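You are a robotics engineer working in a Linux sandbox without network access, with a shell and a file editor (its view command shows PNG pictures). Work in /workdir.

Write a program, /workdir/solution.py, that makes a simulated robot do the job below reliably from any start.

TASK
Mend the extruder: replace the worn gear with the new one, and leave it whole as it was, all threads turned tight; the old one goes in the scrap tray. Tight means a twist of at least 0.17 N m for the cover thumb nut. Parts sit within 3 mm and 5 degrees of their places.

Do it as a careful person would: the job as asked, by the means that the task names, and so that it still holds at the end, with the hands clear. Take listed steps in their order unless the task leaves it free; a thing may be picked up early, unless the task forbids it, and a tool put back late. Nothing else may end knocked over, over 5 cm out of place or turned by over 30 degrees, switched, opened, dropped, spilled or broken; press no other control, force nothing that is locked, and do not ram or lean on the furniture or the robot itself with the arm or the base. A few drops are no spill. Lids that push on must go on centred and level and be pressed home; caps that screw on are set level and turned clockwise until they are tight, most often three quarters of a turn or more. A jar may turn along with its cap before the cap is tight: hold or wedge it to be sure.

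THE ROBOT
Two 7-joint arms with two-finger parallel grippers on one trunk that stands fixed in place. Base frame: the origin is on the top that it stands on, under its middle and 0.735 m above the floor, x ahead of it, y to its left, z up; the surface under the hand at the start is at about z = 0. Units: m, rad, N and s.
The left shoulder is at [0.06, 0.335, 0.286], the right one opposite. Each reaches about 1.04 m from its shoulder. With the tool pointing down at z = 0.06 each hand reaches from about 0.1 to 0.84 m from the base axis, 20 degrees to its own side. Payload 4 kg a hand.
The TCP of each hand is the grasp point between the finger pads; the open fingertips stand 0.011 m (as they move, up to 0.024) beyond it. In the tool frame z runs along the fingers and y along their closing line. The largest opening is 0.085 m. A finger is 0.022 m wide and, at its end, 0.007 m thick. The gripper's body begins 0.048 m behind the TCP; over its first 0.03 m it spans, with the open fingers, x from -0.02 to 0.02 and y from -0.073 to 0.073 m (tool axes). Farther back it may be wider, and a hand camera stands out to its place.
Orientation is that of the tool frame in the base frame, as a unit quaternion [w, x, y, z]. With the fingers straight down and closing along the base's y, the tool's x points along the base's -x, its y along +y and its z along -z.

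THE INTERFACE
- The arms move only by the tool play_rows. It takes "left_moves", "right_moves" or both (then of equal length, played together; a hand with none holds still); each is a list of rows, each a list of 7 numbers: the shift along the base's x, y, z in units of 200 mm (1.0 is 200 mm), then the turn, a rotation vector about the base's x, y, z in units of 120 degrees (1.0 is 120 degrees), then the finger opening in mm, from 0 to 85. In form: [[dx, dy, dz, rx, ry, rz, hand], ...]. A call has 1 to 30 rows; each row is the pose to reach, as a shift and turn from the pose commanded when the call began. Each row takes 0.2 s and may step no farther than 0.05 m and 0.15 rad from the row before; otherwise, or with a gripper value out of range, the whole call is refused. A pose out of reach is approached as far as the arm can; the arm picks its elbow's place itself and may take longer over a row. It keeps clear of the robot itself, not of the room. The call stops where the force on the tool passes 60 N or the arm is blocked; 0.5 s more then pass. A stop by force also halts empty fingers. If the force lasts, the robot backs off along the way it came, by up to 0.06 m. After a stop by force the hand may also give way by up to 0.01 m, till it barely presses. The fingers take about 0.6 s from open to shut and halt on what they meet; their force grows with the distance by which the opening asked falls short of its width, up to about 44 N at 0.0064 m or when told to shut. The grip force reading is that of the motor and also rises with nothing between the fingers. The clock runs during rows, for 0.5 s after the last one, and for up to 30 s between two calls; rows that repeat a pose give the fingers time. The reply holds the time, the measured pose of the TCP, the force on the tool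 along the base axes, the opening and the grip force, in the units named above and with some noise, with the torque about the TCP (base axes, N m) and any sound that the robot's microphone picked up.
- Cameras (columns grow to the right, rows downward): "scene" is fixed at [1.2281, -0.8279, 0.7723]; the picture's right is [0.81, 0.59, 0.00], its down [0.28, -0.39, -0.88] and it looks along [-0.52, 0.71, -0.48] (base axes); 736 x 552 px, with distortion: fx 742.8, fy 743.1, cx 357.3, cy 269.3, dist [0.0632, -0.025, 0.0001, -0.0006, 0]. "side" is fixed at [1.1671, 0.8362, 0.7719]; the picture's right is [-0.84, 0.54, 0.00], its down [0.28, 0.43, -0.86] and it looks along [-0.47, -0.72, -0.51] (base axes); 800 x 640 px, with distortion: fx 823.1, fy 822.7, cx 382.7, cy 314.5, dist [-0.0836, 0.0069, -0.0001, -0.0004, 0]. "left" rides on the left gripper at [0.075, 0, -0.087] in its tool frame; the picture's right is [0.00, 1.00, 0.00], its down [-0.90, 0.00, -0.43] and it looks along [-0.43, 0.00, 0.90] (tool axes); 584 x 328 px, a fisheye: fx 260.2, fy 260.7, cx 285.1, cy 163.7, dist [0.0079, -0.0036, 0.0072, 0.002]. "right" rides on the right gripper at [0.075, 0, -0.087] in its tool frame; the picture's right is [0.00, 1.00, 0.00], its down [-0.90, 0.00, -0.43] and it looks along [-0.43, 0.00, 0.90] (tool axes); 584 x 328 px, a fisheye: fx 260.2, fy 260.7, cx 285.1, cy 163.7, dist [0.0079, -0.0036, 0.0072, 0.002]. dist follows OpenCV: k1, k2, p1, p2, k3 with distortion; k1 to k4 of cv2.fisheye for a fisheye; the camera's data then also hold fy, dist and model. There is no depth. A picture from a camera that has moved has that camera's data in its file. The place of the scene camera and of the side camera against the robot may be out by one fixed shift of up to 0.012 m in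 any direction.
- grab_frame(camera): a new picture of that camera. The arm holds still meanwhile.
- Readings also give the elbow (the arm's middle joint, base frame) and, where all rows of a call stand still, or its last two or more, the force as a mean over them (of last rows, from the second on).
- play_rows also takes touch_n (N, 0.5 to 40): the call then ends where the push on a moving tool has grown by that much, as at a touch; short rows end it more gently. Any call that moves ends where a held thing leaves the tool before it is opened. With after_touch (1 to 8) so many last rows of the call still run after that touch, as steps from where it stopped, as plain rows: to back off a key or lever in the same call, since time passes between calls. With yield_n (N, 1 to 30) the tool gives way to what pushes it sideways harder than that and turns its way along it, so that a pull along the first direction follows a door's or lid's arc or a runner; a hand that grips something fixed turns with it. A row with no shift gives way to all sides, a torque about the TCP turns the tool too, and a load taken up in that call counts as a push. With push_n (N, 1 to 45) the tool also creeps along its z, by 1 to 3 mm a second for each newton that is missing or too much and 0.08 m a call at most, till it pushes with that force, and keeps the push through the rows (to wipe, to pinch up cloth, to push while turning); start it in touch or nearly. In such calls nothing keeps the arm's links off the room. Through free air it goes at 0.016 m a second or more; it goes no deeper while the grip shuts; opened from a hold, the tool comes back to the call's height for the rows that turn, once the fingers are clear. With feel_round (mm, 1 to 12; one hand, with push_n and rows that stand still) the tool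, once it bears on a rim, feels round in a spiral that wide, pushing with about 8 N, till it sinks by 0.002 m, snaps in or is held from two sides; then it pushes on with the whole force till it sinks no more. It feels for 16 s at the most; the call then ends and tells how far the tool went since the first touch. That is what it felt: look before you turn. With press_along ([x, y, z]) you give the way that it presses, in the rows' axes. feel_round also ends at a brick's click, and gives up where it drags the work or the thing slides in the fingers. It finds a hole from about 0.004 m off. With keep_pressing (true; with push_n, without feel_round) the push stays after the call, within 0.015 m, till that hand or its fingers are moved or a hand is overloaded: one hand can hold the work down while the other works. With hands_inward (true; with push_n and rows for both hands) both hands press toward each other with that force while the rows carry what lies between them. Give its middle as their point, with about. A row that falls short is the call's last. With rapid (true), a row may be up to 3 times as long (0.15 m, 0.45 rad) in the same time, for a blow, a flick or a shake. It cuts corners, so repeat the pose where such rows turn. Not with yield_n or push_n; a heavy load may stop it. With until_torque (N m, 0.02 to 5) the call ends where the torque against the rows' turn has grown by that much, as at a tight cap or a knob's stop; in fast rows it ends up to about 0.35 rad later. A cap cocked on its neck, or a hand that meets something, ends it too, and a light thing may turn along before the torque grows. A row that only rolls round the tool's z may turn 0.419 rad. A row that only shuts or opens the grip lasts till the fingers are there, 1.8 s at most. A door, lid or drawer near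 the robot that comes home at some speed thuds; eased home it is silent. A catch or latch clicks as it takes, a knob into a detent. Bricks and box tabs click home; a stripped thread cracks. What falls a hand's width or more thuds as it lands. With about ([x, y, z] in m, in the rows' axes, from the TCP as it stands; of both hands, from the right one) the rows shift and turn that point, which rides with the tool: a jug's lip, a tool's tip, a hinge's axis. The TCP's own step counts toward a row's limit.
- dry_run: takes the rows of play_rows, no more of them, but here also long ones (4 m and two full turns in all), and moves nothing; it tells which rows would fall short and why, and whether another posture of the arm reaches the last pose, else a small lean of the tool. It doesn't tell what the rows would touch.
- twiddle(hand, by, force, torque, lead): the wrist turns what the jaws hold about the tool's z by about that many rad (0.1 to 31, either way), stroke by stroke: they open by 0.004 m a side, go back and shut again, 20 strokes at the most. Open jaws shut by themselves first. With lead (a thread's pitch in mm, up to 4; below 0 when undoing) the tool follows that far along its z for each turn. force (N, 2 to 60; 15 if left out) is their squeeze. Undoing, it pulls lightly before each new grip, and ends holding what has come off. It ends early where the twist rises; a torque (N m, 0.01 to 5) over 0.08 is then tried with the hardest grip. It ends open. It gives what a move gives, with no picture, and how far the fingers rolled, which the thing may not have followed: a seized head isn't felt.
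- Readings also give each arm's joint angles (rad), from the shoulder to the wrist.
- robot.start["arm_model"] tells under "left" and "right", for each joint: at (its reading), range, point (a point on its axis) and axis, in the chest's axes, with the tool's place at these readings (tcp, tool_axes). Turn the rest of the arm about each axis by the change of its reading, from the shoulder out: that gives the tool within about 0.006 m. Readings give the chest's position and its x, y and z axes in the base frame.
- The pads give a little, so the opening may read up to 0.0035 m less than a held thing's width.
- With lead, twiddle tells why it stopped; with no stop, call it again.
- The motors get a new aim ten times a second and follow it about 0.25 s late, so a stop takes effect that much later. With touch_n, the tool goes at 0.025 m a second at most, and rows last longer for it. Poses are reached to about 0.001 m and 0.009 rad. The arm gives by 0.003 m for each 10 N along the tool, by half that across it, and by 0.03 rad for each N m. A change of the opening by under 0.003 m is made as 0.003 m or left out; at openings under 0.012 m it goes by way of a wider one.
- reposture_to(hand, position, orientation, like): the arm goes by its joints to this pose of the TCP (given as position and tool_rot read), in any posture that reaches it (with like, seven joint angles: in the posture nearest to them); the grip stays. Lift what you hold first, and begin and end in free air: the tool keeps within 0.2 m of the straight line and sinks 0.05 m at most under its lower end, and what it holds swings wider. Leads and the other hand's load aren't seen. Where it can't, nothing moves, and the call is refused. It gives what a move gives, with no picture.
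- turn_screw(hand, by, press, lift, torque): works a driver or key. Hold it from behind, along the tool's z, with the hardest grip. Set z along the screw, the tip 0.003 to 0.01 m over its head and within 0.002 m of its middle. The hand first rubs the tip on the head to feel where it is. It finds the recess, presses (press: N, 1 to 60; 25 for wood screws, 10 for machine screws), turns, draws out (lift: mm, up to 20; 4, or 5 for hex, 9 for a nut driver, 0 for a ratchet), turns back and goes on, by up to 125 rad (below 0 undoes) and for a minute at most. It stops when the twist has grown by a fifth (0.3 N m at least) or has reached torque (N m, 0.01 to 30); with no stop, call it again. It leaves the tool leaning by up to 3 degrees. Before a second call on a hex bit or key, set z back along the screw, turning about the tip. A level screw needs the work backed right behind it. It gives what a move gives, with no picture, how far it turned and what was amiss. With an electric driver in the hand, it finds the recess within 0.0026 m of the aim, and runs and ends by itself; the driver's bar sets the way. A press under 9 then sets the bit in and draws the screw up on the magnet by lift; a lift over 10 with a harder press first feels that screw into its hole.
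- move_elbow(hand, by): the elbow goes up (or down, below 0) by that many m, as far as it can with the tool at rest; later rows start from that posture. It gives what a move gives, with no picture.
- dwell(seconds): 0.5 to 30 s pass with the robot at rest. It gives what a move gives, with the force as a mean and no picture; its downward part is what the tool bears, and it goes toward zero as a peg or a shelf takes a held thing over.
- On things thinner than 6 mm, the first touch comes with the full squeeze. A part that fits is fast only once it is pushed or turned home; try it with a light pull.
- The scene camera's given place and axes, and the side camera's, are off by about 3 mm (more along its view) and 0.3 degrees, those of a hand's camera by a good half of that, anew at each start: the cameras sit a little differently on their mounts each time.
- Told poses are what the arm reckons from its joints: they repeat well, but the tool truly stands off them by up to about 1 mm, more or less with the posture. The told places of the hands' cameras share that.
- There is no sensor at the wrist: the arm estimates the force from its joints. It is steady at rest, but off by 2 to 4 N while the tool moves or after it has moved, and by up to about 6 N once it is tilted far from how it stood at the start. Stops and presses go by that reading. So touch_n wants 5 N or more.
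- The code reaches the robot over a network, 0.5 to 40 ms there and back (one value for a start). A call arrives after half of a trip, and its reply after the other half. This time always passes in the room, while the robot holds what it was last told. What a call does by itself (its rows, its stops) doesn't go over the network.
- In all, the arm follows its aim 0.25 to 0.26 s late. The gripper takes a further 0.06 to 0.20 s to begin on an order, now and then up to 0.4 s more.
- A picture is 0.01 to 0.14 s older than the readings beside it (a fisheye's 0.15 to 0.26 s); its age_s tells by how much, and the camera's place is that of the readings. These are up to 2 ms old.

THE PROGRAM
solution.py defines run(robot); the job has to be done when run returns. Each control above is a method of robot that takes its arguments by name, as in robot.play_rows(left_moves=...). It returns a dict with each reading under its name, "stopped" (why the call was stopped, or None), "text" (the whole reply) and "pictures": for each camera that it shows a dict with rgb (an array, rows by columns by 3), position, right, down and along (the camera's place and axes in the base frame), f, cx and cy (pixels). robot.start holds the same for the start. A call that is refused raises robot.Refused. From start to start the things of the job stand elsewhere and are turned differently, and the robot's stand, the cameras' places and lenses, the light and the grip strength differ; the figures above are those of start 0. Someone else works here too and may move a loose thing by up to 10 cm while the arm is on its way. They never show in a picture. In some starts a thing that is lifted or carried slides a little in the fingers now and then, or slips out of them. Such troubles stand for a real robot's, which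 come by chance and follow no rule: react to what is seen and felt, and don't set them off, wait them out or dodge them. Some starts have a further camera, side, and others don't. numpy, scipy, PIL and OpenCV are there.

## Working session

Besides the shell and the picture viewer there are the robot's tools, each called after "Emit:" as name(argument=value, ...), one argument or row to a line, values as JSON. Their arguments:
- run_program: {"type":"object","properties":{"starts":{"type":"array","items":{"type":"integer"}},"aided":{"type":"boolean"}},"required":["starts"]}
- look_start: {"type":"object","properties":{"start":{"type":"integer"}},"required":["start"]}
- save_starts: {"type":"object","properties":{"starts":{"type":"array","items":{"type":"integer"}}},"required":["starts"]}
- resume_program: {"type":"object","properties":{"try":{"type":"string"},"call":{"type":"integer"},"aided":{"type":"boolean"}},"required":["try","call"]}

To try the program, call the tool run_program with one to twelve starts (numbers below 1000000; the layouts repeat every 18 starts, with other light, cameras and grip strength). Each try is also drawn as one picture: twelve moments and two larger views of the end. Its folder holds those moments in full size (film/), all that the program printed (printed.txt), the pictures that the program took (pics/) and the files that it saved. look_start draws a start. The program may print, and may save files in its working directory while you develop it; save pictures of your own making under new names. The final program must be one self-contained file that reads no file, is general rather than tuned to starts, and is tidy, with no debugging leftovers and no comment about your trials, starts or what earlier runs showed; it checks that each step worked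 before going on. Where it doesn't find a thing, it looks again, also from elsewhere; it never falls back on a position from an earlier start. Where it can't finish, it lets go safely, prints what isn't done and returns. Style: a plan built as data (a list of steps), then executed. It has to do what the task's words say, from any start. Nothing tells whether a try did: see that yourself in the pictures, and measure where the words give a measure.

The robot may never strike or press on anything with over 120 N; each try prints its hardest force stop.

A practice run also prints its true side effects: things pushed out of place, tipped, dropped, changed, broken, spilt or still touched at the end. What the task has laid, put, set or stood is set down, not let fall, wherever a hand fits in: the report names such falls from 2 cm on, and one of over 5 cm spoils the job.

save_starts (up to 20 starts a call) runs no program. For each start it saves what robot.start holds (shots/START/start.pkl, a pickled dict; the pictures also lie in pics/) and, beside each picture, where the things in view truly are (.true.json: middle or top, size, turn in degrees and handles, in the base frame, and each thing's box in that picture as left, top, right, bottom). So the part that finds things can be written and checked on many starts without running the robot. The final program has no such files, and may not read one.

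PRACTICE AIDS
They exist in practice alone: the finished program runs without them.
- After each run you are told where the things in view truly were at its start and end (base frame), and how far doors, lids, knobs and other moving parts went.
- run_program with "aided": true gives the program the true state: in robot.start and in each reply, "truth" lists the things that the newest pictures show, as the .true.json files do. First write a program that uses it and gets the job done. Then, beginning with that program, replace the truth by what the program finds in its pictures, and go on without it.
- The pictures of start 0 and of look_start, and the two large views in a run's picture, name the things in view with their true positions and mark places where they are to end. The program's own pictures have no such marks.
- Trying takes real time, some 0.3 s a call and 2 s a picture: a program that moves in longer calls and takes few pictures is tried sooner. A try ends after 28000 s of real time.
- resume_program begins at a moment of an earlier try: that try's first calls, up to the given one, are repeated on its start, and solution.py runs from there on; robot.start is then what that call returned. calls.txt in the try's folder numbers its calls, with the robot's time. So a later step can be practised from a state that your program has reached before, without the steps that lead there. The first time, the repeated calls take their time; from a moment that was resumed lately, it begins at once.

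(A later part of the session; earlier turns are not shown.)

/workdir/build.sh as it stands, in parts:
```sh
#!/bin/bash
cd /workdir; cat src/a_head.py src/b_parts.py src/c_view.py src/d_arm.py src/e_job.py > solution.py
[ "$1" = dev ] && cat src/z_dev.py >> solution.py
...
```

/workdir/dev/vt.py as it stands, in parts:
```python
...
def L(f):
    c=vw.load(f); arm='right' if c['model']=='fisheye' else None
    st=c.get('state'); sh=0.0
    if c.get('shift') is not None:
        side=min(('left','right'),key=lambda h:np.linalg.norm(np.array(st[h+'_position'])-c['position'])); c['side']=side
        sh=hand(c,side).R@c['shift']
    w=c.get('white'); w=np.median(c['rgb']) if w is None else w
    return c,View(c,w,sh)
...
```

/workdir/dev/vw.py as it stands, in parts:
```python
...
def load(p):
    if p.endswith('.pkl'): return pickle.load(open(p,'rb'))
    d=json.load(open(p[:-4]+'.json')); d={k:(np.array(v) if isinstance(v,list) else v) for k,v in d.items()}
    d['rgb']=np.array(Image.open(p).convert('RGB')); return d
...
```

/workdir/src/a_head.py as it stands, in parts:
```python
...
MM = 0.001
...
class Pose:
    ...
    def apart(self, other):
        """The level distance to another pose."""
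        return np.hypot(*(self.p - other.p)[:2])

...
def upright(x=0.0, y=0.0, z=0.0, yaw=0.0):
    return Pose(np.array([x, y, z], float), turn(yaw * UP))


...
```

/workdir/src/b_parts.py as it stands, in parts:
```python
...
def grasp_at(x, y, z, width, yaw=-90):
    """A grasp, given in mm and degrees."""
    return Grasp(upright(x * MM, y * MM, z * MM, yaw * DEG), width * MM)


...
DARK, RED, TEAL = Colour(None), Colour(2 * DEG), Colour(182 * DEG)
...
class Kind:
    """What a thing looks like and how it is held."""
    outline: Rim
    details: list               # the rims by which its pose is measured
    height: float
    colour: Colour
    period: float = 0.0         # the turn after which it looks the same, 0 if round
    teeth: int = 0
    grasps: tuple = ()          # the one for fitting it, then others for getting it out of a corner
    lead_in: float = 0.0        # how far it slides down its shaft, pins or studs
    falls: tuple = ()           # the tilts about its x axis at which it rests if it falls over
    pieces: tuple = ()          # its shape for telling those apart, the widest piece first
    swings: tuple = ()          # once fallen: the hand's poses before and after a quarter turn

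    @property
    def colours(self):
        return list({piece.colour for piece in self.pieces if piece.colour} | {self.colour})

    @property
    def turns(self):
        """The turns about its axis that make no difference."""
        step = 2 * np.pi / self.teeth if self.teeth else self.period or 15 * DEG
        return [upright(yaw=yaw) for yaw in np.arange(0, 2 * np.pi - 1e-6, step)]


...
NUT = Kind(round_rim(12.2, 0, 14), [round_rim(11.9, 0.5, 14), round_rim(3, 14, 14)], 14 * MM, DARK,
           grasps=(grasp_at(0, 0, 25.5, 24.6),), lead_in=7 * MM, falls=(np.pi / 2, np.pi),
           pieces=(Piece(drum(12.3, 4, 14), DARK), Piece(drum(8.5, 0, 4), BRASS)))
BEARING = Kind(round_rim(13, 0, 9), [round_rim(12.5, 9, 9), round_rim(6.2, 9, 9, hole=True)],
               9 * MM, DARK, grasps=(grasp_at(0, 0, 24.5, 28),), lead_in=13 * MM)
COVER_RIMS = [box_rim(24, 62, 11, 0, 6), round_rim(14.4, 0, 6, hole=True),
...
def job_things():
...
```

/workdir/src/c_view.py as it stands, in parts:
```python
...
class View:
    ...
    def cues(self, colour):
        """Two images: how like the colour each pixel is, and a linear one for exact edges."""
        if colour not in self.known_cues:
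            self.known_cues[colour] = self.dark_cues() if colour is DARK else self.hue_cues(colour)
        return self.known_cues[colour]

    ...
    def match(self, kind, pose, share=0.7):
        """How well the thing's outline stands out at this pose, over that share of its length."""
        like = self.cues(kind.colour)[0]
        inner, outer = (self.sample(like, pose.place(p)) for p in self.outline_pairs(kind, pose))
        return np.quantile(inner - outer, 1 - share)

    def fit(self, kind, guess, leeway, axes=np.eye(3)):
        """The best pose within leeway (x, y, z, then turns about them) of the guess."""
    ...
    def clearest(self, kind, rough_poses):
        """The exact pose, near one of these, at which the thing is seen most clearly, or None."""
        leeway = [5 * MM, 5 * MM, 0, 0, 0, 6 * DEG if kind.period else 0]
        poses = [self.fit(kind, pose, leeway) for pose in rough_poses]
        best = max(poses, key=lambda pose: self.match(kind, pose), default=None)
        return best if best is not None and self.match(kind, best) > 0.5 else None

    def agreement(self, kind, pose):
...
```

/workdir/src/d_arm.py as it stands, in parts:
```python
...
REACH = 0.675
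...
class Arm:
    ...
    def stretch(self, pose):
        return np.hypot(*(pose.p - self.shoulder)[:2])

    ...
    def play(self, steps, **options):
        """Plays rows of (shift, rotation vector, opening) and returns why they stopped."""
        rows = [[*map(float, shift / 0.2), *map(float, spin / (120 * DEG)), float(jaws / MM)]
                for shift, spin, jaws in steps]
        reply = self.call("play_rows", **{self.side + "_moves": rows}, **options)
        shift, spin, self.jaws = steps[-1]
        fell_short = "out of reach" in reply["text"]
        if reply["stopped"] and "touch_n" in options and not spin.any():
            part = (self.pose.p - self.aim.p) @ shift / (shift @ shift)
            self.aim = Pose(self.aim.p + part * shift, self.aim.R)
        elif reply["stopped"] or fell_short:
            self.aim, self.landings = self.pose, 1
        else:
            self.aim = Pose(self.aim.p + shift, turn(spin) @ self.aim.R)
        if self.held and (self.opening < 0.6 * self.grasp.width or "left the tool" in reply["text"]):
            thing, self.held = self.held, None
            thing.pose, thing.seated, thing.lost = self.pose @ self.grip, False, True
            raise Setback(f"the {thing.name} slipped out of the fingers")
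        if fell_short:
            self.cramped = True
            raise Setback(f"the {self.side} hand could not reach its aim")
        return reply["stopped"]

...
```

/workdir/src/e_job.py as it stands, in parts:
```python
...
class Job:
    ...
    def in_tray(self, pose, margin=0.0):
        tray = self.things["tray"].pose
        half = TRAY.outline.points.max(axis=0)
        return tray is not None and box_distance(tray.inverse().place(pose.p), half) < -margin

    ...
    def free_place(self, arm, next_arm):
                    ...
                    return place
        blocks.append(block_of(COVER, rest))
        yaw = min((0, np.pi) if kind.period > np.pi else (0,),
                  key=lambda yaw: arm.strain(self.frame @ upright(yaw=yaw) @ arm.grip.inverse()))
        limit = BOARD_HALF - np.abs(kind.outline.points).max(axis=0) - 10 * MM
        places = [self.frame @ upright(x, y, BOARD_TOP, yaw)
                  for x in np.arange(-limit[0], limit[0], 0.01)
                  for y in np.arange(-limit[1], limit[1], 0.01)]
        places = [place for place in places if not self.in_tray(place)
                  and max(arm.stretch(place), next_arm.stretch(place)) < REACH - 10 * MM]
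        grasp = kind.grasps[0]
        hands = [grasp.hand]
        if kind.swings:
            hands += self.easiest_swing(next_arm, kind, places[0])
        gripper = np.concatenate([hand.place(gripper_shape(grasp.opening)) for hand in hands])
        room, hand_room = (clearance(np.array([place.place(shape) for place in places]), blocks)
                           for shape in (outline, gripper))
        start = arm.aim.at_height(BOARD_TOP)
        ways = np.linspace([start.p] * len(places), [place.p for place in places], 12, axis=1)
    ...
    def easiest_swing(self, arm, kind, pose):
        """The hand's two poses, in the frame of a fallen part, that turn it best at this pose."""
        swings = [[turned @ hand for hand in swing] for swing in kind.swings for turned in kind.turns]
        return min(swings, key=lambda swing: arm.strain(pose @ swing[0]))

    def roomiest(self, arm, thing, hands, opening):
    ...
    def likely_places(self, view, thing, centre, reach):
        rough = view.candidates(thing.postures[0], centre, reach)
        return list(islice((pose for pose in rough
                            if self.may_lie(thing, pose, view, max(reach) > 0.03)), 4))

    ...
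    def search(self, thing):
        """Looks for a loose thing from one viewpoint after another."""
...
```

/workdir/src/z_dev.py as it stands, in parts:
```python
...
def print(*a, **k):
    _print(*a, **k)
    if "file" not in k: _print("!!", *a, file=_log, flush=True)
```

View /workdir/v/a.png

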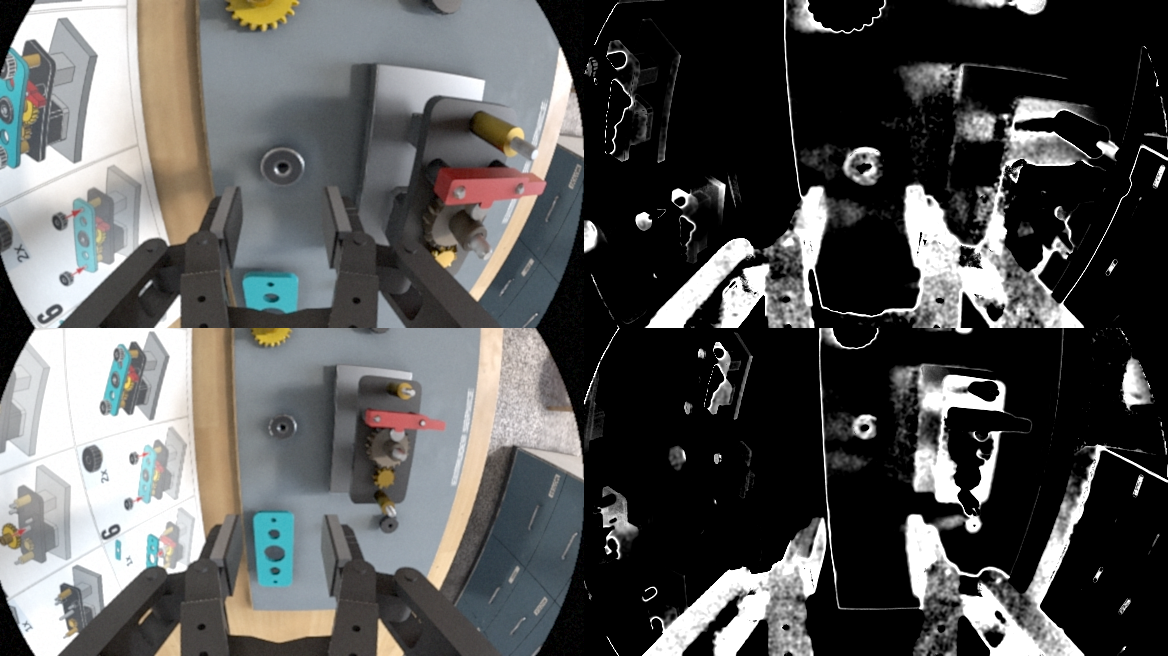

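```bash
cd /workdir; cat > /tmp/t3.py <<'EOF'
exec(open('/workdir/dev/vp.py').read())
for f in ('d_arm','e_job'): exec(open(f'/workdir/src/{f}.py').read())
def jobat(d,call):
    fs=sorted(glob.glob(d+'/state*.pk')); f=[x for x in fs if int(x[-6:-3])<call][-1]
    st=pickle.load(open(f,'rb')); j=Job.__new__(Job); j.things=job_things(); j.frame=Pose(*st['frame'])
    for n,(se,po,un) in st['things'].items(): t=j.things[n]; t.seated=se; t.pose=po and Pose(*po)
    return j
rows=[]
part=int(sys.argv[1])
for k,d in enumerate(sorted(glob.glob('runs/018_*')+glob.glob('runs/020_*')+glob.glob('runs/021_*'))):
    if k%2!=part: continue
    last={}; items=[]
    for l in open(d+'/log.txt'):
        m=re.search(r'#(\d+) .*PIC (p\d+) (\w+)',l)
        if m: call,pic,cam=int(m[1]),m[2],m[3]
        m=re.search(r'= spot (bearing|first nut|second nut) r(\d+) (None|\(([-\d. ]+)\))',l)
        if m and cam in('left','right'):
            if m[3]!='None': last[m[1]]=np.array(m[4].split(),float)*MM
            if not items or items[-1][1]!=pic: items.append([call,pic,m[1],None])
            if m[3]!='None':
                for it in items:
                    if it[2]==m[1] and it[3] is None: it[3]=last[m[1]]
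    for call,pic,name,p in items:
        if p is None: continue
        c,v=L(f'{d}/{pic}.pkl'); j=jobat(d,call); th=j.things[name]; P=upright(*p)
        cand=j.likely_places(v,th,P,(.11,.11))
        ps=[v.fit(th.kind,q,[.005,.005,0,0,0,0]) for q in cand]
        for q in ps+([P] if not any(q.apart(P)<.003 for q in ps) else []):
            rows.append((d[5:],pic,name,q.apart(P)<.003,q is P,q.apart(P),[v.match(th.kind,q,s) for s in (.5,.6,.7,.8,.9)]))
pickle.dump(rows,open(f'/tmp/rows{part}.pk','wb'))
EOF
(timeout 560 python3 /tmp/t3.py 0 & timeout 560 python3 /tmp/t3.py 1; wait); python3 - <<'EOF'
import pickle,numpy as np
np.set_printoptions(precision=2,suppress=True)
R=pickle.load(open('/tmp/rows0.pk','rb'))+pickle.load(open('/tmp/rows1.pk','rb'))
for nm in ('bearing','nut'):
    T=sorted([r for r in R if nm in r[2] and r[3]],key=lambda r:r[6][2]); F=sorted([r for r in R if nm in r[2] and not r[3]],key=lambda r:-r[6][0])
    print(nm,len(T),len(F))
    for r in T[:12]: print('  T',r[0],r[1],r[4],np.array(r[6]))
    for r in F[:8]: print('  F',r[0],r[1],round(r[5]*1000),np.array(r[6]))
EOF
```

```text
bearing 129 52
  T 020_start363 p032 True [-0.1  -0.52 -0.72 -1.16 -1.47]
  T 020_start363 p021 True [0. 0. 0. 0. 0.]
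  T 020_start363 p022 True [ 0.    0.    0.   -0.04 -0.16]
  T 020_start363 p024 True [0. 0. 0. 0. 0.]
  T 020_start363 p028 True [0. 0. 0. 0. 0.]
  T 020_start363 p031 True [0. 0. 0. 0. 0.]
  T 020_start363 p036 True [0. 0. 0. 0. 0.]
  T 020_start363 p037 True [ 0.    0.    0.   -0.09 -0.12]
  T 020_start363 p039 True [0. 0. 0. 0. 0.]
  T 020_start363 p064 True [0. 0. 0. 0. 0.]
  T 020_start363 p065 True [ 0.    0.    0.   -0.12 -0.18]
  T 020_start363 p067 True [0. 0. 0. 0. 0.]
  F 021_start369 p017 18 [0.89 0.78 0.66 0.59 0.06]
  F 021_start369 p047 18 [0.81 0.72 0.6  0.37 0.04]
  F 020_start363 p031 80 [0.52 0.37 0.24 0.05 0.  ]
  F 021_start370 p037 156 [0.52 0.33 0.15 0.04 0.  ]
  F 020_start363 p020 69 [0.39 0.37 0.09 0.   0.  ]
  F 020_start363 p035 71 [0.36 0.3  0.12 0.   0.  ]
  F 020_start364 p040 72 [ 0.32  0.31  0.24  0.14 -0.09]
  F 021_start368 p041 67 [0.29 0.24 0.14 0.1  0.  ]
nut 137 118
  T 020_start376 p013 False [1.15 1.08 1.01 0.96 0.84]
  T 021_start1003 p010 False [1.17 1.14 1.07 1.02 0.97]
  T 021_start1003 p045 False [1.26 1.2  1.12 1.07 1.04]
  T 021_start368 p012 False [1.32 1.2  1.13 1.06 0.82]
  T 021_start368 p056 False [1.3  1.18 1.14 0.95 0.72]
  T 021_start373 p052 False [1.36 1.27 1.17 1.14 0.94]
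  T 021_start368 p009 False [1.37 1.29 1.17 1.09 0.97]
  T 021_start368 p050 False [1.39 1.31 1.18 1.13 1.08]
  T 021_start373 p012 False [1.44 1.33 1.2  0.98 0.85]
  T 020_start376 p012 False [1.49 1.3  1.21 1.11 0.87]
  T 020_start376 p056 False [1.44 1.37 1.24 1.08 0.82]
  T 018_start183 p012 False [1.47 1.42 1.32 1.28 1.17]
  F 020_start360 p012 93 [0.93 0.7  0.5  0.18 0.  ]
  F 020_start364 p055 102 [0.91 0.81 0.59 0.27 0.03]
  F 020_start364 p012 102 [0.9  0.67 0.48 0.03 0.  ]
  F 021_start370 p012 24 [0.84 0.77 0.64 0.25 0.  ]
  F 021_start371 p012 66 [ 0.79  0.72  0.45  0.25 -0.  ]
  F 020_start360 p012 71 [0.76 0.59 0.42 0.32 0.  ]
  F 020_start364 p055 81 [0.76 0.7  0.66 0.51 0.02]
  F 021_start371 p051 66 [0.72 0.69 0.51 0.27 0.  ]
```

```bash
cd /workdir; python3 - <<'EOF'
import pickle,numpy as np
np.set_printoptions(precision=2,suppress=True)
R=pickle.load(open('/tmp/rows0.pk','rb'))+pickle.load(open('/tmp/rows1.pk','rb'))
T=sorted([r for r in R if 'bearing' in r[2] and r[3] and not (r[4] and r[6][0]<=0.05)],key=lambda r:r[6][2])
for r in T[:16]: print('  T',r[0],r[1],r[4],np.array(r[6]))
EOF
cat > /tmp/t2.py <<'EOF'
exec(open('/workdir/dev/vp.py').read())
ims=[]
for f in ('021_start369/p017','020_start364/p055'):
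    c,v=L(f'runs/{f}.pkl')
    like=v.cues(DARK)[0]
    ims.append(np.hstack([vw.gam(c['rgb']),np.dstack([np.uint8(np.clip(like/1.5,0,1)*255)]*3)]))
cv2.imwrite('v/a.png',np.vstack(ims)[...,::-1])
EOF
python3 /tmp/t2.py
```

```text
  T 021_start368 p017 False [0.67 0.57 0.41 0.32 0.09]
  T 020_start363 p073 True [1.06 0.85 0.45 0.26 0.14]
  T 020_start363 p026 True [0.76 0.69 0.55 0.52 0.48]
  T 020_start363 p090 True [1.18 1.07 0.56 0.29 0.14]
  T 020_start363 p023 True [0.98 0.82 0.6  0.42 0.31]
  T 020_start363 p030 True [1.13 0.93 0.62 0.34 0.16]
  T 021_start368 p041 False [0.77 0.72 0.62 0.51 0.37]
  T 020_start363 p069 True [1.07 0.88 0.7  0.49 0.35]
  T 020_start361 p017 False [0.89 0.83 0.74 0.69 0.62]
  T 020_start363 p038 True [1.18 0.92 0.77 0.55 0.22]
  T 021_start368 p018 False [1.03 0.96 0.77 0.42 0.13]
  T 020_start363 p041 True [1.09 0.9  0.8  0.57 0.41]
  T 020_start361 p041 False [0.98 0.89 0.84 0.78 0.7 ]
  T 021_start1002 p037 False [1.03 0.91 0.84 0.75 0.66]
  T 020_start363 p029 True [1.15 1.   0.88 0.59 0.32]
  T 020_start363 p020 False [1.2  1.11 0.91 0.81 0.74]
```

View /workdir/v/a.png

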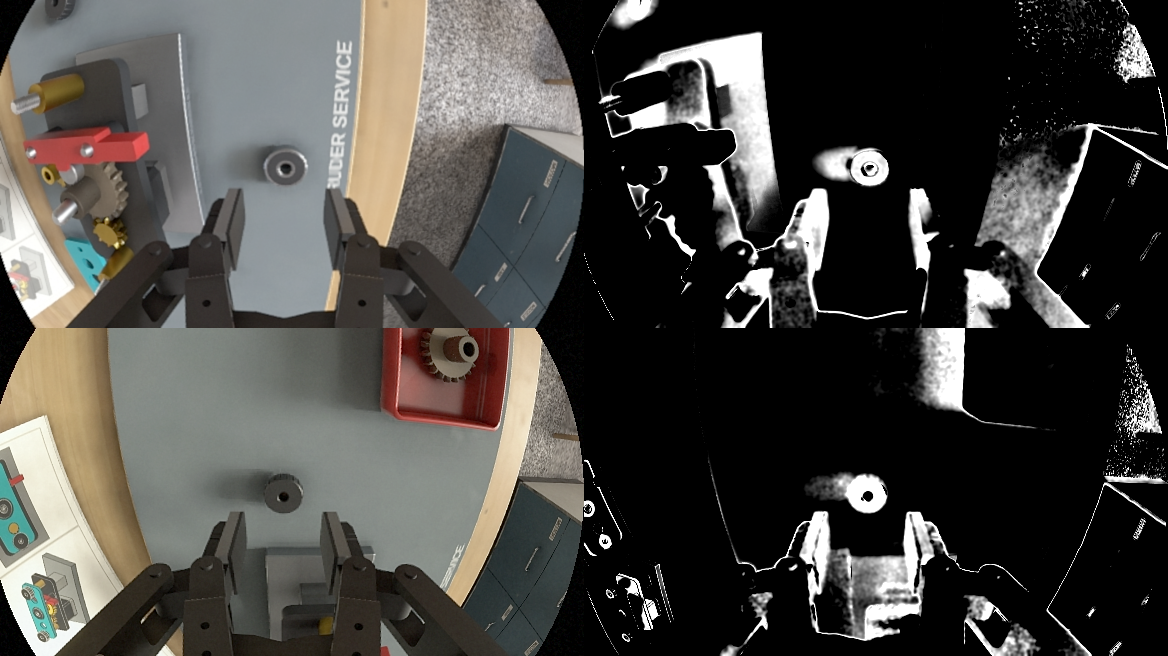

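```bash
cd /workdir; python3 - <<'EOF'
import re
def sub(f,a,b):
    s=open(f).read(); assert s.count(a)==1,(f,a,s.count(a)); open(f,'w').write(s.replace(a,b))
sub('src/b_parts.py','''    teeth: int = 0
    grasps''','''    teeth: int = 0
    least_match: float = 0.5    # from which on it counts as seen
    grasps''')
sub('src/b_parts.py','''           grasps=(grasp_at(0, 0, 25.5, 24.6),), lead_in=7 * MM, falls=(np.pi / 2, np.pi),
           pieces=''','''           least_match=0.75, grasps=(grasp_at(0, 0, 25.5, 24.6),), lead_in=7 * MM,
           falls=(np.pi / 2, np.pi),
           pieces=''')
sub('src/b_parts.py','''9 * MM, DARK, grasps=(grasp_at(0, 0, 24.5, 28),), lead_in=13 * MM)''','''9 * MM, DARK, least_match=0.4, grasps=(grasp_at(0, 0, 24.5, 28),), lead_in=13 * MM)''')
sub('src/c_view.py','''        best = max(poses, key=lambda pose: self.match(kind, pose), default=None)
        return best if best is not None and self.match(kind, best) > 0.5 else None
''','''        return max((pose for pose in poses if self.match(kind, pose) > kind.least_match),
                   key=lambda pose: self.match(kind, pose) + self.match(kind, pose, share=0.9),
                   default=None)
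''')
sub('src/e_job.py','''        places = [place for place in places if not self.in_tray(place)
                  and max(arm.stretch(place), next_arm.stretch(place)) < REACH - 10 * MM]
''','''        lean = 80 * MM if kind.swings else 0
        places = [place for place in places if not self.in_tray(place)
                  and max(arm.stretch(place), next_arm.stretch(place) + lean) < REACH - 10 * MM]
''')
sub('src/d_arm.py','''        if self.held and (self.opening < 0.6 * self.grasp.width or "left the tool" in reply["text"]):
''','''        gone = "left the tool" in reply["text"]
        if self.held and (gone or self.opening < 0.6 * self.grasp.width):
''')
sub('src/e_job.py','''        swings = [[turned @ hand for hand in swing] for swing in kind.swings for turned in kind.turns]
''','''        swings = [[turned @ hand for hand in swing]
                  for swing in kind.swings for turned in kind.turns]
''')
EOF
awk 'length>100 {print FILENAME": "FNR}' src/[a-e]*.py; ./build.sh dev; cat dev/inject.py >> solution.py
```

```text
1483 solution.py
```

Emit:
run_program(
  starts=[0,3,9,12,13,14],
  aided=true,
)

```text
start 0: the program ran to its end; ended at 588 s after 375 calls; force stops 0; side effects: none; picture: runs/026_start0/film.png
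truly, at the start (base frame, m): new gear middle [0.652, -0.092, 0.024], turned 102.0 degrees; idler arm middle [0.58, -0.049, 0.086], turned 90.0 degrees; shaft bearing middle [0.57, -0.07, 0.099], turned 90.0 degrees; gear cover middle [0.57, -0.07, 0.098], turned 90.0 degrees; cover thumb nut middle [0.57, -0.122, 0.108], turned 90.0 degrees; cover thumb nut middle [0.57, -0.018, 0.108], turned 90.0 degrees; worn gear middle [0.57, -0.07, 0.082], turned 90.0 degrees; extruder scrap top [0.645, 0.155, 0.015], turned 90.0 degrees; leaflet middle [0.291, -0.098, 0.133], turned 94.0 degrees; extruder body middle [0.57, -0.07, 0.059], turned 90.0 degrees; extruder service board middle [0.57, -0.07, 0.011], turned 90.0 degrees; scrap tray middle [0.645, 0.155, 0.023], turned 90.0 degrees
truly, at the end (base frame, m): new gear middle [0.57, -0.069, 0.082], turned 37.0 degrees; idler arm middle [0.58, -0.048, 0.086], turned 90.0 degrees; shaft bearing middle [0.495, -0.066, 0.016], turned 90.0 degrees; gear cover middle [0.462, -0.226, 0.023], turned 90.0 degrees; cover thumb nut middle [0.599, -0.162, 0.018], turned 156.0 degrees; cover thumb nut middle [0.574, 0.04, 0.018], turned 174.0 degrees; worn gear middle [0.645, 0.156, 0.028], turned 72.0 degrees; extruder scrap top [0.645, 0.156, 0.015], turned 90.0 degrees; leaflet middle [0.291, -0.098, 0.133], turned 94.0 degrees; scrap tray middle [0.645, 0.156, 0.023], turned 90.0 degrees
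remove first nut: the first nut slipped out of the fingers
remove second nut: the second nut slipped out of the fingers
scrap worn gear: the worn gear slipped out of the fingers
install bearing: the bearing slipped out of the fingers
install bearing: the bearing is not in its seat
install bearing: there is no room for the fingers round the bearing
install bearing: there is no room for the fingers round the bearing
install bearing: there is no room for the fingers round the bearing
install bearing: there is no room for the fingers round the bearing
install bearing: there is no room for the fingers round the bearing
Not done: install bearing, install cover, start thread first nut, tighten first nut, check cover, start thread second nut, tighten second nut, inspect

start 3: the program ran to its end; ended at 3150 s after 1838 calls; force stops 0; side effects: none; picture: runs/026_start3/film.png
truly, at the start (base frame, m): new gear middle [0.417, 0.028, 0.024], turned 160.0 degrees; idler arm middle [0.529, 0.001, 0.086], turned 90.0 degrees; shaft bearing middle [0.52, -0.02, 0.099], turned 90.0 degrees; gear cover middle [0.52, -0.02, 0.098], turned 90.0 degrees; cover thumb nut middle [0.52, -0.072, 0.108], turned 90.0 degrees; cover thumb nut middle [0.52, 0.032, 0.108], turned 90.0 degrees; worn gear middle [0.52, -0.02, 0.082], turned 90.0 degrees; extruder scrap top [0.446, 0.157, 0.015], turned -82.0 degrees; extruder body middle [0.52, -0.02, 0.059], turned 90.0 degrees; scrap tray middle [0.446, 0.157, 0.023], turned -82.0 degrees; leaflet middle [0.225, -0.001, 0.133], turned 82.0 degrees; extruder service board middle [0.52, -0.02, 0.011], turned 90.0 degrees
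truly, at the end (base frame, m): new gear middle [0.417, 0.028, 0.024], turned 160.0 degrees; idler arm middle [0.53, 0.0, 0.086], turned 90.0 degrees; shaft bearing middle [0.521, -0.021, 0.099], turned 90.0 degrees; gear cover middle [0.521, -0.021, 0.098], turned 90.0 degrees; cover thumb nut middle [0.563, -0.139, 0.018], turned 153.0 degrees; cover thumb nut middle [0.716, 0.098, 0.012], turned -130.0 degrees; worn gear middle [0.521, -0.021, 0.082], turned 90.0 degrees; extruder scrap top [0.446, 0.157, 0.015], turned -82.0 degrees; scrap tray middle [0.446, 0.157, 0.023], turned -82.0 degrees
remove second nut: the second nut slipped out of the fingers
remove second nut: the second nut is nowhere to be seen
remove second nut: the second nut is nowhere to be seen
remove second nut: the second nut is nowhere to be seen
remove second nut: the second nut is nowhere to be seen
remove second nut: the second nut is nowhere to be seen
remove second nut: the second nut is nowhere to be seen
Not done: remove second nut, check cover, remove cover, remove bearing, remove idler, scrap worn gear, install new gear, install idler, install bearing, install cover, start thread first nut, tighten first nut, check cover, start thread second nut, tighten second nut, inspect

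start 9: the program ran to its end; ended at 2910 s after 1783 calls; force stops 0; side effects: extruder nut0 on the floor; picture: runs/026_start9/film.png
truly, at the start (base frame, m): new gear middle [0.476, -0.088, 0.024], turned -36.0 degrees; idler arm middle [0.58, -0.049, 0.086], turned 90.0 degrees; shaft bearing middle [0.57, -0.07, 0.099], turned 90.0 degrees; gear cover middle [0.57, -0.07, 0.098], turned 90.0 degrees; cover thumb nut middle [0.57, -0.122, 0.108], turned 90.0 degrees; cover thumb nut middle [0.57, -0.018, 0.108], turned 90.0 degrees; worn gear middle [0.57, -0.07, 0.082], turned 90.0 degrees; extruder scrap top [0.545, 0.126, 0.015], turned 149.0 degrees; scrap tray middle [0.545, 0.126, 0.023], turned 149.0 degrees; extruder body middle [0.57, -0.07, 0.059], turned 90.0 degrees; leaflet middle [0.261, -0.091, 0.133], turned 92.0 degrees; extruder service board middle [0.57, -0.07, 0.011], turned 90.0 degrees
truly, at the end (base frame, m): new gear middle [0.476, -0.088, 0.024], turned -36.0 degrees; idler arm middle [0.58, -0.049, 0.086], turned 90.0 degrees; shaft bearing middle [0.57, -0.07, 0.099], turned 90.0 degrees; gear cover middle [0.57, -0.07, 0.098], turned 90.0 degrees; cover thumb nut middle [0.917, -0.223, -0.723], turned 4.0 degrees; cover thumb nut middle [0.57, -0.018, 0.108], turned 90.0 degrees; worn gear middle [0.57, -0.07, 0.082], turned 90.0 degrees; extruder scrap top [0.545, 0.126, 0.015], turned 149.0 degrees; leaflet middle [0.261, -0.091, 0.133], turned 92.0 degrees; scrap tray middle [0.545, 0.126, 0.023], turned 149.0 degrees
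remove first nut: the first nut slipped out of the fingers
remove first nut: the first nut is nowhere to be seen
remove first nut: the first nut is nowhere to be seen
remove first nut: the first nut is nowhere to be seen
remove first nut: the first nut is nowhere to be seen
remove first nut: the first nut is nowhere to be seen
remove first nut: the first nut is nowhere to be seen
Not done: remove first nut, check cover, remove second nut, check cover, remove cover, remove bearing, remove idler, scrap worn gear, install new gear, install idler, install bearing, install cover, start thread first nut, tighten first nut, check cover, start thread second nut, tighten second nut, inspect

start 12: the program ran to its end; ended at 814 s after 494 calls; force stops 0; side effects: none; picture: runs/026_start12/film.png
truly, at the start (base frame, m): new gear middle [0.431, -0.26, 0.024], turned -127.0 degrees; idler arm middle [0.53, -0.149, 0.086], turned 90.0 degrees; shaft bearing middle [0.52, -0.17, 0.099], turned 90.0 degrees; gear cover middle [0.52, -0.17, 0.098], turned 90.0 degrees; cover thumb nut middle [0.52, -0.222, 0.108], turned 90.0 degrees; cover thumb nut middle [0.52, -0.118, 0.108], turned 90.0 degrees; worn gear middle [0.52, -0.17, 0.082], turned 90.0 degrees; extruder scrap top [0.595, 0.055, 0.015], turned 90.0 degrees; scrap tray middle [0.595, 0.055, 0.023], turned 90.0 degrees; leaflet middle [0.242, -0.174, 0.133], turned 93.0 degrees; extruder body middle [0.52, -0.17, 0.059], turned 90.0 degrees; extruder service board middle [0.52, -0.17, 0.011], turned 90.0 degrees
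truly, at the end (base frame, m): new gear middle [0.521, -0.174, 0.082], turned -125.0 degrees; idler arm middle [0.53, -0.153, 0.086], turned 93.0 degrees; shaft bearing middle [0.521, -0.174, 0.099], turned 92.0 degrees; gear cover middle [0.521, -0.175, 0.098], turned 92.0 degrees; cover thumb nut middle [0.523, -0.226, 0.108], turned 81.0 degrees; cover thumb nut middle [0.52, -0.122, 0.108], turned 112.0 degrees; worn gear middle [0.596, 0.057, 0.028], turned 145.0 degrees; extruder scrap top [0.595, 0.055, 0.015], turned 90.0 degrees; leaflet middle [0.242, -0.174, 0.133], turned 93.0 degrees; extruder body middle [0.521, -0.174, 0.059], turned 92.0 degrees; extruder service board middle [0.521, -0.17, 0.011], turned 90.0 degrees
remove second nut: the second nut slipped out of the fingers
install bearing: the bearing slipped out of the fingers
install bearing: the bearing is not in its seat
The extruder is whole again with its new gear, and the worn gear is in the tray.

start 13: the program ran to its end; ended at 1066 s after 685 calls; force stops 0; side effects: none; picture: runs/026_start13/film.png
truly, at the start (base frame, m): new gear middle [0.466, -0.094, 0.024], turned 59.0 degrees; idler arm middle [0.579, -0.049, 0.086], turned 90.0 degrees; shaft bearing middle [0.57, -0.07, 0.099], turned 90.0 degrees; gear cover middle [0.57, -0.07, 0.098], turned 90.0 degrees; cover thumb nut middle [0.57, -0.122, 0.108], turned 90.0 degrees; cover thumb nut middle [0.57, -0.018, 0.108], turned 90.0 degrees; worn gear middle [0.57, -0.07, 0.082], turned 90.0 degrees; extruder scrap top [0.473, 0.095, 0.015], turned -152.0 degrees; scrap tray middle [0.473, 0.095, 0.023], turned -152.0 degrees; leaflet middle [0.269, -0.09, 0.133], turned 97.0 degrees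; extruder body middle [0.57, -0.07, 0.059], turned 90.0 degrees; extruder service board middle [0.57, -0.07, 0.011], turned 90.0 degrees
truly, at the end (base frame, m): new gear middle [0.57, -0.071, 0.082], turned 73.0 degrees; idler arm middle [0.579, -0.05, 0.086], turned 90.0 degrees; shaft bearing middle [0.57, -0.071, 0.099], turned 90.0 degrees; gear cover middle [0.57, -0.071, 0.098], turned 90.0 degrees; cover thumb nut middle [0.569, -0.123, 0.108], turned -86.0 degrees; cover thumb nut middle [0.549, 0.136, 0.023], turned 14.0 degrees; worn gear middle [0.473, 0.096, 0.028], turned 83.0 degrees; extruder scrap top [0.473, 0.095, 0.015], turned -152.0 degrees; leaflet middle [0.269, -0.09, 0.133], turned 97.0 degrees; scrap tray middle [0.473, 0.095, 0.023], turned -152.0 degrees
remove first nut: the first nut slipped out of the fingers
remove cover: the cover slipped out of the fingers
install new gear: the new gear is not seen in its seat
install new gear: the new gear is not seen in its seat
install new gear: the new gear is not seen in its seat
install new gear: the new gear is not seen in its seat
install idler: the idler slipped out of the fingers
install idler: the idler is not in its seat
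start thread second nut: the second nut slipped out of the fingers
start thread second nut: the second nut is not in its seat
start thread second nut: the second nut is nowhere to be seen
start thread second nut: the fingers did not get hold of the second nut
start thread second nut: the fingers did not get hold of the second nut
start thread second nut: the fingers did not get hold of the second nut
start thread second nut: the fingers did not get hold of the second nut
Not done: start thread second nut, tighten second nut, inspect

start 14: the program ran to its end; ended at 2801 s after 1676 calls; force stops 0; side effects: none; picture: runs/026_start14/film.png
truly, at the start (base frame, m): new gear middle [0.408, 0.058, 0.024], turned -172.0 degrees; idler arm middle [0.529, 0.001, 0.086], turned 90.0 degrees; shaft bearing middle [0.52, -0.02, 0.099], turned 90.0 degrees; gear cover middle [0.52, -0.02, 0.098], turned 90.0 degrees; cover thumb nut middle [0.52, -0.072, 0.108], turned 90.0 degrees; cover thumb nut middle [0.52, 0.032, 0.108], turned 90.0 degrees; worn gear middle [0.52, -0.02, 0.082], turned 90.0 degrees; extruder scrap top [0.595, 0.205, 0.015], turned 90.0 degrees; leaflet middle [0.228, -0.036, 0.133], turned 83.0 degrees; scrap tray middle [0.595, 0.205, 0.023], turned 90.0 degrees; extruder body middle [0.52, -0.02, 0.059], turned 90.0 degrees; extruder service board middle [0.52, -0.02, 0.011], turned 90.0 degrees
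truly, at the end (base frame, m): new gear middle [0.52, -0.021, 0.082], turned -179.0 degrees; idler arm middle [0.53, 0.0, 0.086], turned 90.0 degrees; shaft bearing middle [0.52, -0.021, 0.099], turned 90.0 degrees; gear cover middle [0.52, -0.021, 0.098], turned 91.0 degrees; cover thumb nut middle [0.499, -0.119, 0.018], turned 44.0 degrees; cover thumb nut middle [0.399, 0.093, 0.018], turned 20.0 degrees; worn gear middle [0.595, 0.206, 0.028], turned 142.0 degrees; extruder scrap top [0.595, 0.205, 0.015], turned 90.0 degrees; scrap tray middle [0.595, 0.205, 0.023], turned 90.0 degrees
remove first nut: the first nut slipped out of the fingers
remove second nut: the second nut slipped out of the fingers
remove second nut: the second nut is nowhere to be seen
remove second nut: the second nut is nowhere to be seen
remove second nut: the second nut is nowhere to be seen
remove second nut: the second nut is nowhere to be seen
remove second nut: the second nut is nowhere to be seen
remove cover: the cover slipped out of the fingers
remove idler: the idler slipped out of the fingers
start thread first nut: there is no room for the fingers round the first nut
start thread first nut: there is no room for the fingers round the first nut
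start thread first nut: there is no room for the fingers round the first nut
start thread first nut: there is no room for the fingers round the first nut
start thread first nut: there is no room for the fingers round the first nut
start thread first nut: there is no room for the fingers round the first nut
start thread first nut: there is no room for the fingers round the first nut
Not done: start thread first nut, tighten first nut, check cover, start thread second nut, tighten second nut, inspect
```

```bash
cd /workdir; grep -n "^!!\|^STEP" runs/026_start13/log.txt | tr '\n' ';' | cut -c1-1800; echo; n=$(grep -n "STEP install new gear" runs/026_start13/log.txt | cut -d: -f1); sed -n "$n,+75p" runs/026_start13/log.txt | sed 's/ t=[0-9.]*//; s/ tilt0\.[0-4]//g; s/move<//; s/ was (.*//' | cut -c1-140
```

```text
1:STEP spread arms call 0;6:STEP find extruder call 4;21:STEP search new gear call 17;27:STEP search tray call 21;30:STEP remove first nut call 22;101:!! INJECT drop first nut (592.4 -158.1 11.0) yaw3.5 tilt0.0 room 3;104:!! remove first nut: the first nut slipped out of the fingers;120:STEP check cover call 95;126:STEP remove second nut call 99;208:STEP check cover call 167;214:STEP remove cover call 171;223:!! INJECT drop cover (466.9 -220.4 11.0) yaw-0.2 tilt0.0 room 4;226:!! remove cover: the cover slipped out of the fingers;231:STEP remove bearing call 182;251:STEP remove idler call 196;272:STEP scrap worn gear call 211;304:STEP install new gear call 233;337:!! install new gear: the new gear is not seen in its seat;359:!! install new gear: the new gear is not seen in its seat;381:!! install new gear: the new gear is not seen in its seat;403:!! install new gear: the new gear is not seen in its seat;425:STEP install idler call 318;441:!! INJECT drop idler (648.3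 -184.1 11.0) yaw-0.0 tilt1.8 room 24;444:!! install idler: the idler slipped out of the fingers;450:!! install idler: the idler is not in its seat;513:STEP install bearing call 377;539:STEP install cover call 393;569:STEP start thread first nut call 412;607:STEP tighten first nut call 437;664:STEP check cover call 491;669:STEP start thread second nut call 494;688:!! INJECT drop second nut (570.0 45.9 11.0) yaw-84.8 tilt0.2 room 33;691:!! start thread second nut: the second nut slipped out of the fingers;700:!! start thread second nut: the second nut is not in its seat;750:!! start thread second nut: the second nut is nowhere to be seen;849:!! start thread second nut: the fingers did not get hold of the second nut;878:!! start thread second nut: the fingers did not get hold of the second nut;907:!! start threa

STEP install new gear call 233
    = best_grasp 0 (460.6 -100.4 45.5) yaw-91.0 room 33
  #234 r glide  (460.2 -100.4 168.6) yaw-91.0 F(-0 -0 -1) Tz0.03 o=29.6/0 w=1.13 ez=0.66 
  #235 r glide  (461.1 -100.6 90.1) yaw-91.0 F(-0 -1 1) Tz0.05 o=29.6/0 w=1.18 ez=0.63 
  #236 PIC p026 right
    = spot new gear r20 (467.9 -96.9 11.0) yaw-7.8 m1.00
    = best_grasp 0 (467.9 -96.9 45.5) yaw-97.8 room 24
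  #237 r glide  (467.6 -96.6 90.2) yaw-97.5 F(-1 -1 0) Tz0.20 o=29.6/0 w=1.08 ez=0.62 
  #238 PIC p027 right
    = spot new gear r20 (467.4 -97.1 11.0) yaw-6.1 m1.00
  #239 r glide  (467.5 -96.7 90.2) yaw-96.1 F(-1 -2 -0) Tz0.02 o=29.6/0 w=1.10 ez=0.62 
  #240 r feel_down {'touch_n': 7} (467.2 -97.2 44.7) yaw-96.1 F(0 -2 2) Tz0.03 o=29.6/0 w=1.11 ez=0.60 
    = feel_down short -0.8
  #241 r set_jaws<close_on  (467.3 -97.0 46.1) yaw-96.1 F(2 -1 1) Tz0.04 o=16.0/43 w=1.11 ez=0.60 
  #242 r glide  (467.4 -96.7 75.2) yaw-96.1 F(1 -1 -0) Tz0.02 o=16.0/43 w=1.09 ez=0.62 
  #243 PIC p028 right
      truth in hand new gear (-2.7 0.3 -35.2) tilt 0
    = grip_seen new gear depth0 (-3.0 0.4 -35.1) yaw84.6
  #244 r glide  (467.4 -97.0 168.8) yaw-96.1 F(-1 -1 -2) Tz-0.05 o=16.0/43 w=1.07 ez=0.65 
  #245 r glide  (568.9 -74.4 167.4) yaw-84.8 F(-1 -0 0) Tz0.05 o=16.0/43 w=1.28 ez=0.60 
  #246 PIC p029 right
      truth in hand new gear (-2.4 0.3 -35.4) tilt 0
    = grip_seen new gear depth0 (-2.8 -0.0 -35.1) yaw81.9
  #247 r glide  (569.8 -74.1 144.9) yaw-82.1 F(-0 -1 1) Tz0.03 o=16.0/43 w=1.34 ez=0.59 
  #248 PIC p030 right
      truth in hand new gear (-3.2 -0.5 -34.9) tilt 0
  #249 r feel_down {'touch_n': 8} (569.6 -73.7 103.9) yaw-82.1 F(-1 0 2) Tz0.13 o=16.0/43 w=1.34 ez=0.58 ['stopped in row 24 (right hand): T
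    = feel_down short -0.2
  #250 r set_jaws<let_go  (569.7 -73.7 103.9) yaw-82.1 F(-0 -0 1) Tz0.17 o=29.6/0 w=1.34 ez=0.58 
  #251 r install  (569.1 -73.6 139.2) yaw-82.1 F(1 -2 -0) Tz-0.01 o=29.6/0 w=1.33 ez=0.59 
  #252 r glide  (570.3 -73.8 168.3) yaw-82.1 F(-0 -1 1) Tz0.03 o=29.6/0 w=1.32 ez=0.60 
  #253 r glide  (569.5 -91.3 167.7) yaw-90.2 F(-0 1 -0) Tz0.12 o=29.6/0 w=1.23 ez=0.60 
  #254 PIC p031 right
!! install new gear: the new gear is not seen in its seat
  #255 r glide  (568.9 -71.2 168.0) yaw-90.1 F(-1 -3 1) Tz0.10 o=29.6/0 w=1.19 ez=0.60 
  #256 r glide  (569.1 -71.4 133.7) yaw-90.1 F(1 -2 0) Tz0.19 o=29.6/0 w=1.20 ez=0.59 
  #257 r feel_down {'touch_n': 8} (569.6 -71.6 103.4) yaw-90.1 F(-0 -0 4) Tz0.08 o=29.6/0 w=1.22 ez=0.58 
    = feel_down short -0.1
  #258 r set_jaws<close_on  (569.5 -71.5 103.3) yaw-90.1 F(-0 0 3) Tz0.14 o=15.5/43 w=1.22 ez=0.58 
  #259 r take_seated {'touch_n': 20} (569.7 -71.1 145.4) yaw-90.1 F(-0 -2 -1) Tz0.04 o=15.5/42 w=1.20 ez=0.59 
  #260 r glide  (568.8 -71.2 168.0) yaw-90.1 F(1 -1 0) Tz0.07 o=15.5/42 w=1.20 ez=0.60 
  #261 r glide  (568.7 -71.2 167.6) yaw-90.1 F(1 -1 0) Tz0.07 o=15.5/43 w=1.20 ez=0.60 
  #262 PIC p032 right
      truth in hand new gear (-0.2 0.3 -33.6) tilt 0
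    = grip_seen new gear depth0 (0.5 0.2 -34.5) yaw90.5
  #263 r glide  (569.4 -70.8 144.3) yaw-90.6 F(-0 -2 -1) Tz-0.01 o=15.5/42 w=1.19 ez=0.59 
  #264 PIC p033 right
      truth in hand new gear (-0.8 0.6 -34.3) tilt 0
  #265 r feel_down {'touch_n': 8} (569.3 -71.0 103.2) yaw-90.6 F(0 -2 2) Tz0.07 o=15.5/43 w=1.21 ez=0.58 ['stopped in row 24 (right hand): T
    = feel_down short -0.3
  #266 r set_jaws<let_go  (569.3 -70.9 103.1) yaw-90.6 F(0 -2 1) Tz0.07 o=30.4/0 w=1.21 ez=0.58 
  #267 r install  (569.0 -71.2 138.5) yaw-90.6 F(1 -2 -1) Tz0.10 o=30.4/0 w=1.20 ez=0.59 
  #268 r glide  (569.3 -71.1 167.9) yaw-90.6 F(0 -2 -0) Tz0.17 o=30.4/0 w=1.19 ez=0.60 
  #269 r glide  (569.5 -91.5 167.7) yaw-90.2 F(2 0 0) Tz0.03 o=30.4/0 w=1.23 ez=0.60 
  #270 PIC p034 right
!! install new gear: the new gear is not seen in its seat
  #271 r glide  (569.5 -71.8 167.6) yaw-90.2 F(-0 -1 0) Tz0.09 o=30.4/0 w=1.19 ez=0.60 
  #272 r glide  (569.6 -71.5 133.9) yaw-90.2 F(-1 -3 0) Tz0.09 o=30.4/0 w=1.19 ez=0.59 
  #273 r feel_down {'touch_n': 8} (569.5 -71.3 102.9) yaw-90.2 F(0 -1 1) Tz0.01 o=30.4/0 w=1.21 ez=0.58 
    = feel_down short -0.6
  #274 r set_jaws<close_on  (569.6 -71.2 103.2) yaw-90.2 F(0 -1 2) Tz0.00 o=15.5/43 w=1.21 ez=0.58 
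  #275 r take_seated {'touch_n': 20} (569.6 -71.5 145.8) yaw-90.2 F(0 -1 -2) Tz0.04 o=15.5/43 w=1.20 ez=0.59 
  #276 r glide  (569.7 -70.8 168.4) yaw-90.2 F(0 -2 0) Tz-0.16 o=15.5/43 w=1.19 ez=0.60 
  #277 r glide  (569.5 -71.0 168.1) yaw-90.2 F(0 -2 0) Tz-0.16 o=15.5/43 w=1.19 ez=0.60 
  #278 PIC p035 right
      truth in hand new gear (-1.0 0.5 -34.1) tilt 0
    = grip_seen new gear depth0 (-0.2 -0.1 -34.5) yaw89.2
  #279 r glide  (569.2 -72.3 143.9) yaw-89.4 F(-1 -2 1) Tz0.09 o=15.5/42 w=1.21 ez=0.59 
  #280 PIC p036 right
      truth in hand new gear (-0.3 -0.1 -33.9) tilt 0
  #281 r feel_down {'touch_n': 8} (569.3 -71.4 103.4) yaw-89.4 F(0 -1 3) Tz0.14 o=15.5/42 w=1.23 ez=0.58 ['stopped in row 24 (right hand): T
    = feel_down short -0.1
  #282 r set_jaws<let_go  (569.3 -71.4 103.3) yaw-89.4 F(1 -1 2) Tz0.19 o=30.4/0 w=1.23 ez=0.58 
  #283 r install  (569.1 -71.3 138.4) yaw-89.4 F(-0 -1 -3) Tz0.00 o=30.4/0 w=1.22 ez=0.59 
  #284 r glide  (568.8 -71.3 168.8) yaw-89.4 F(1 -2 0) Tz0.02 o=30.4/0 w=1.21 ez=0.60 
  #285 r glide  (569.5 -91.3 167.7) yaw-89.8 F(0 2 -0) Tz0.03 o=30.4/0 w=1.23 ez=0.60 
```

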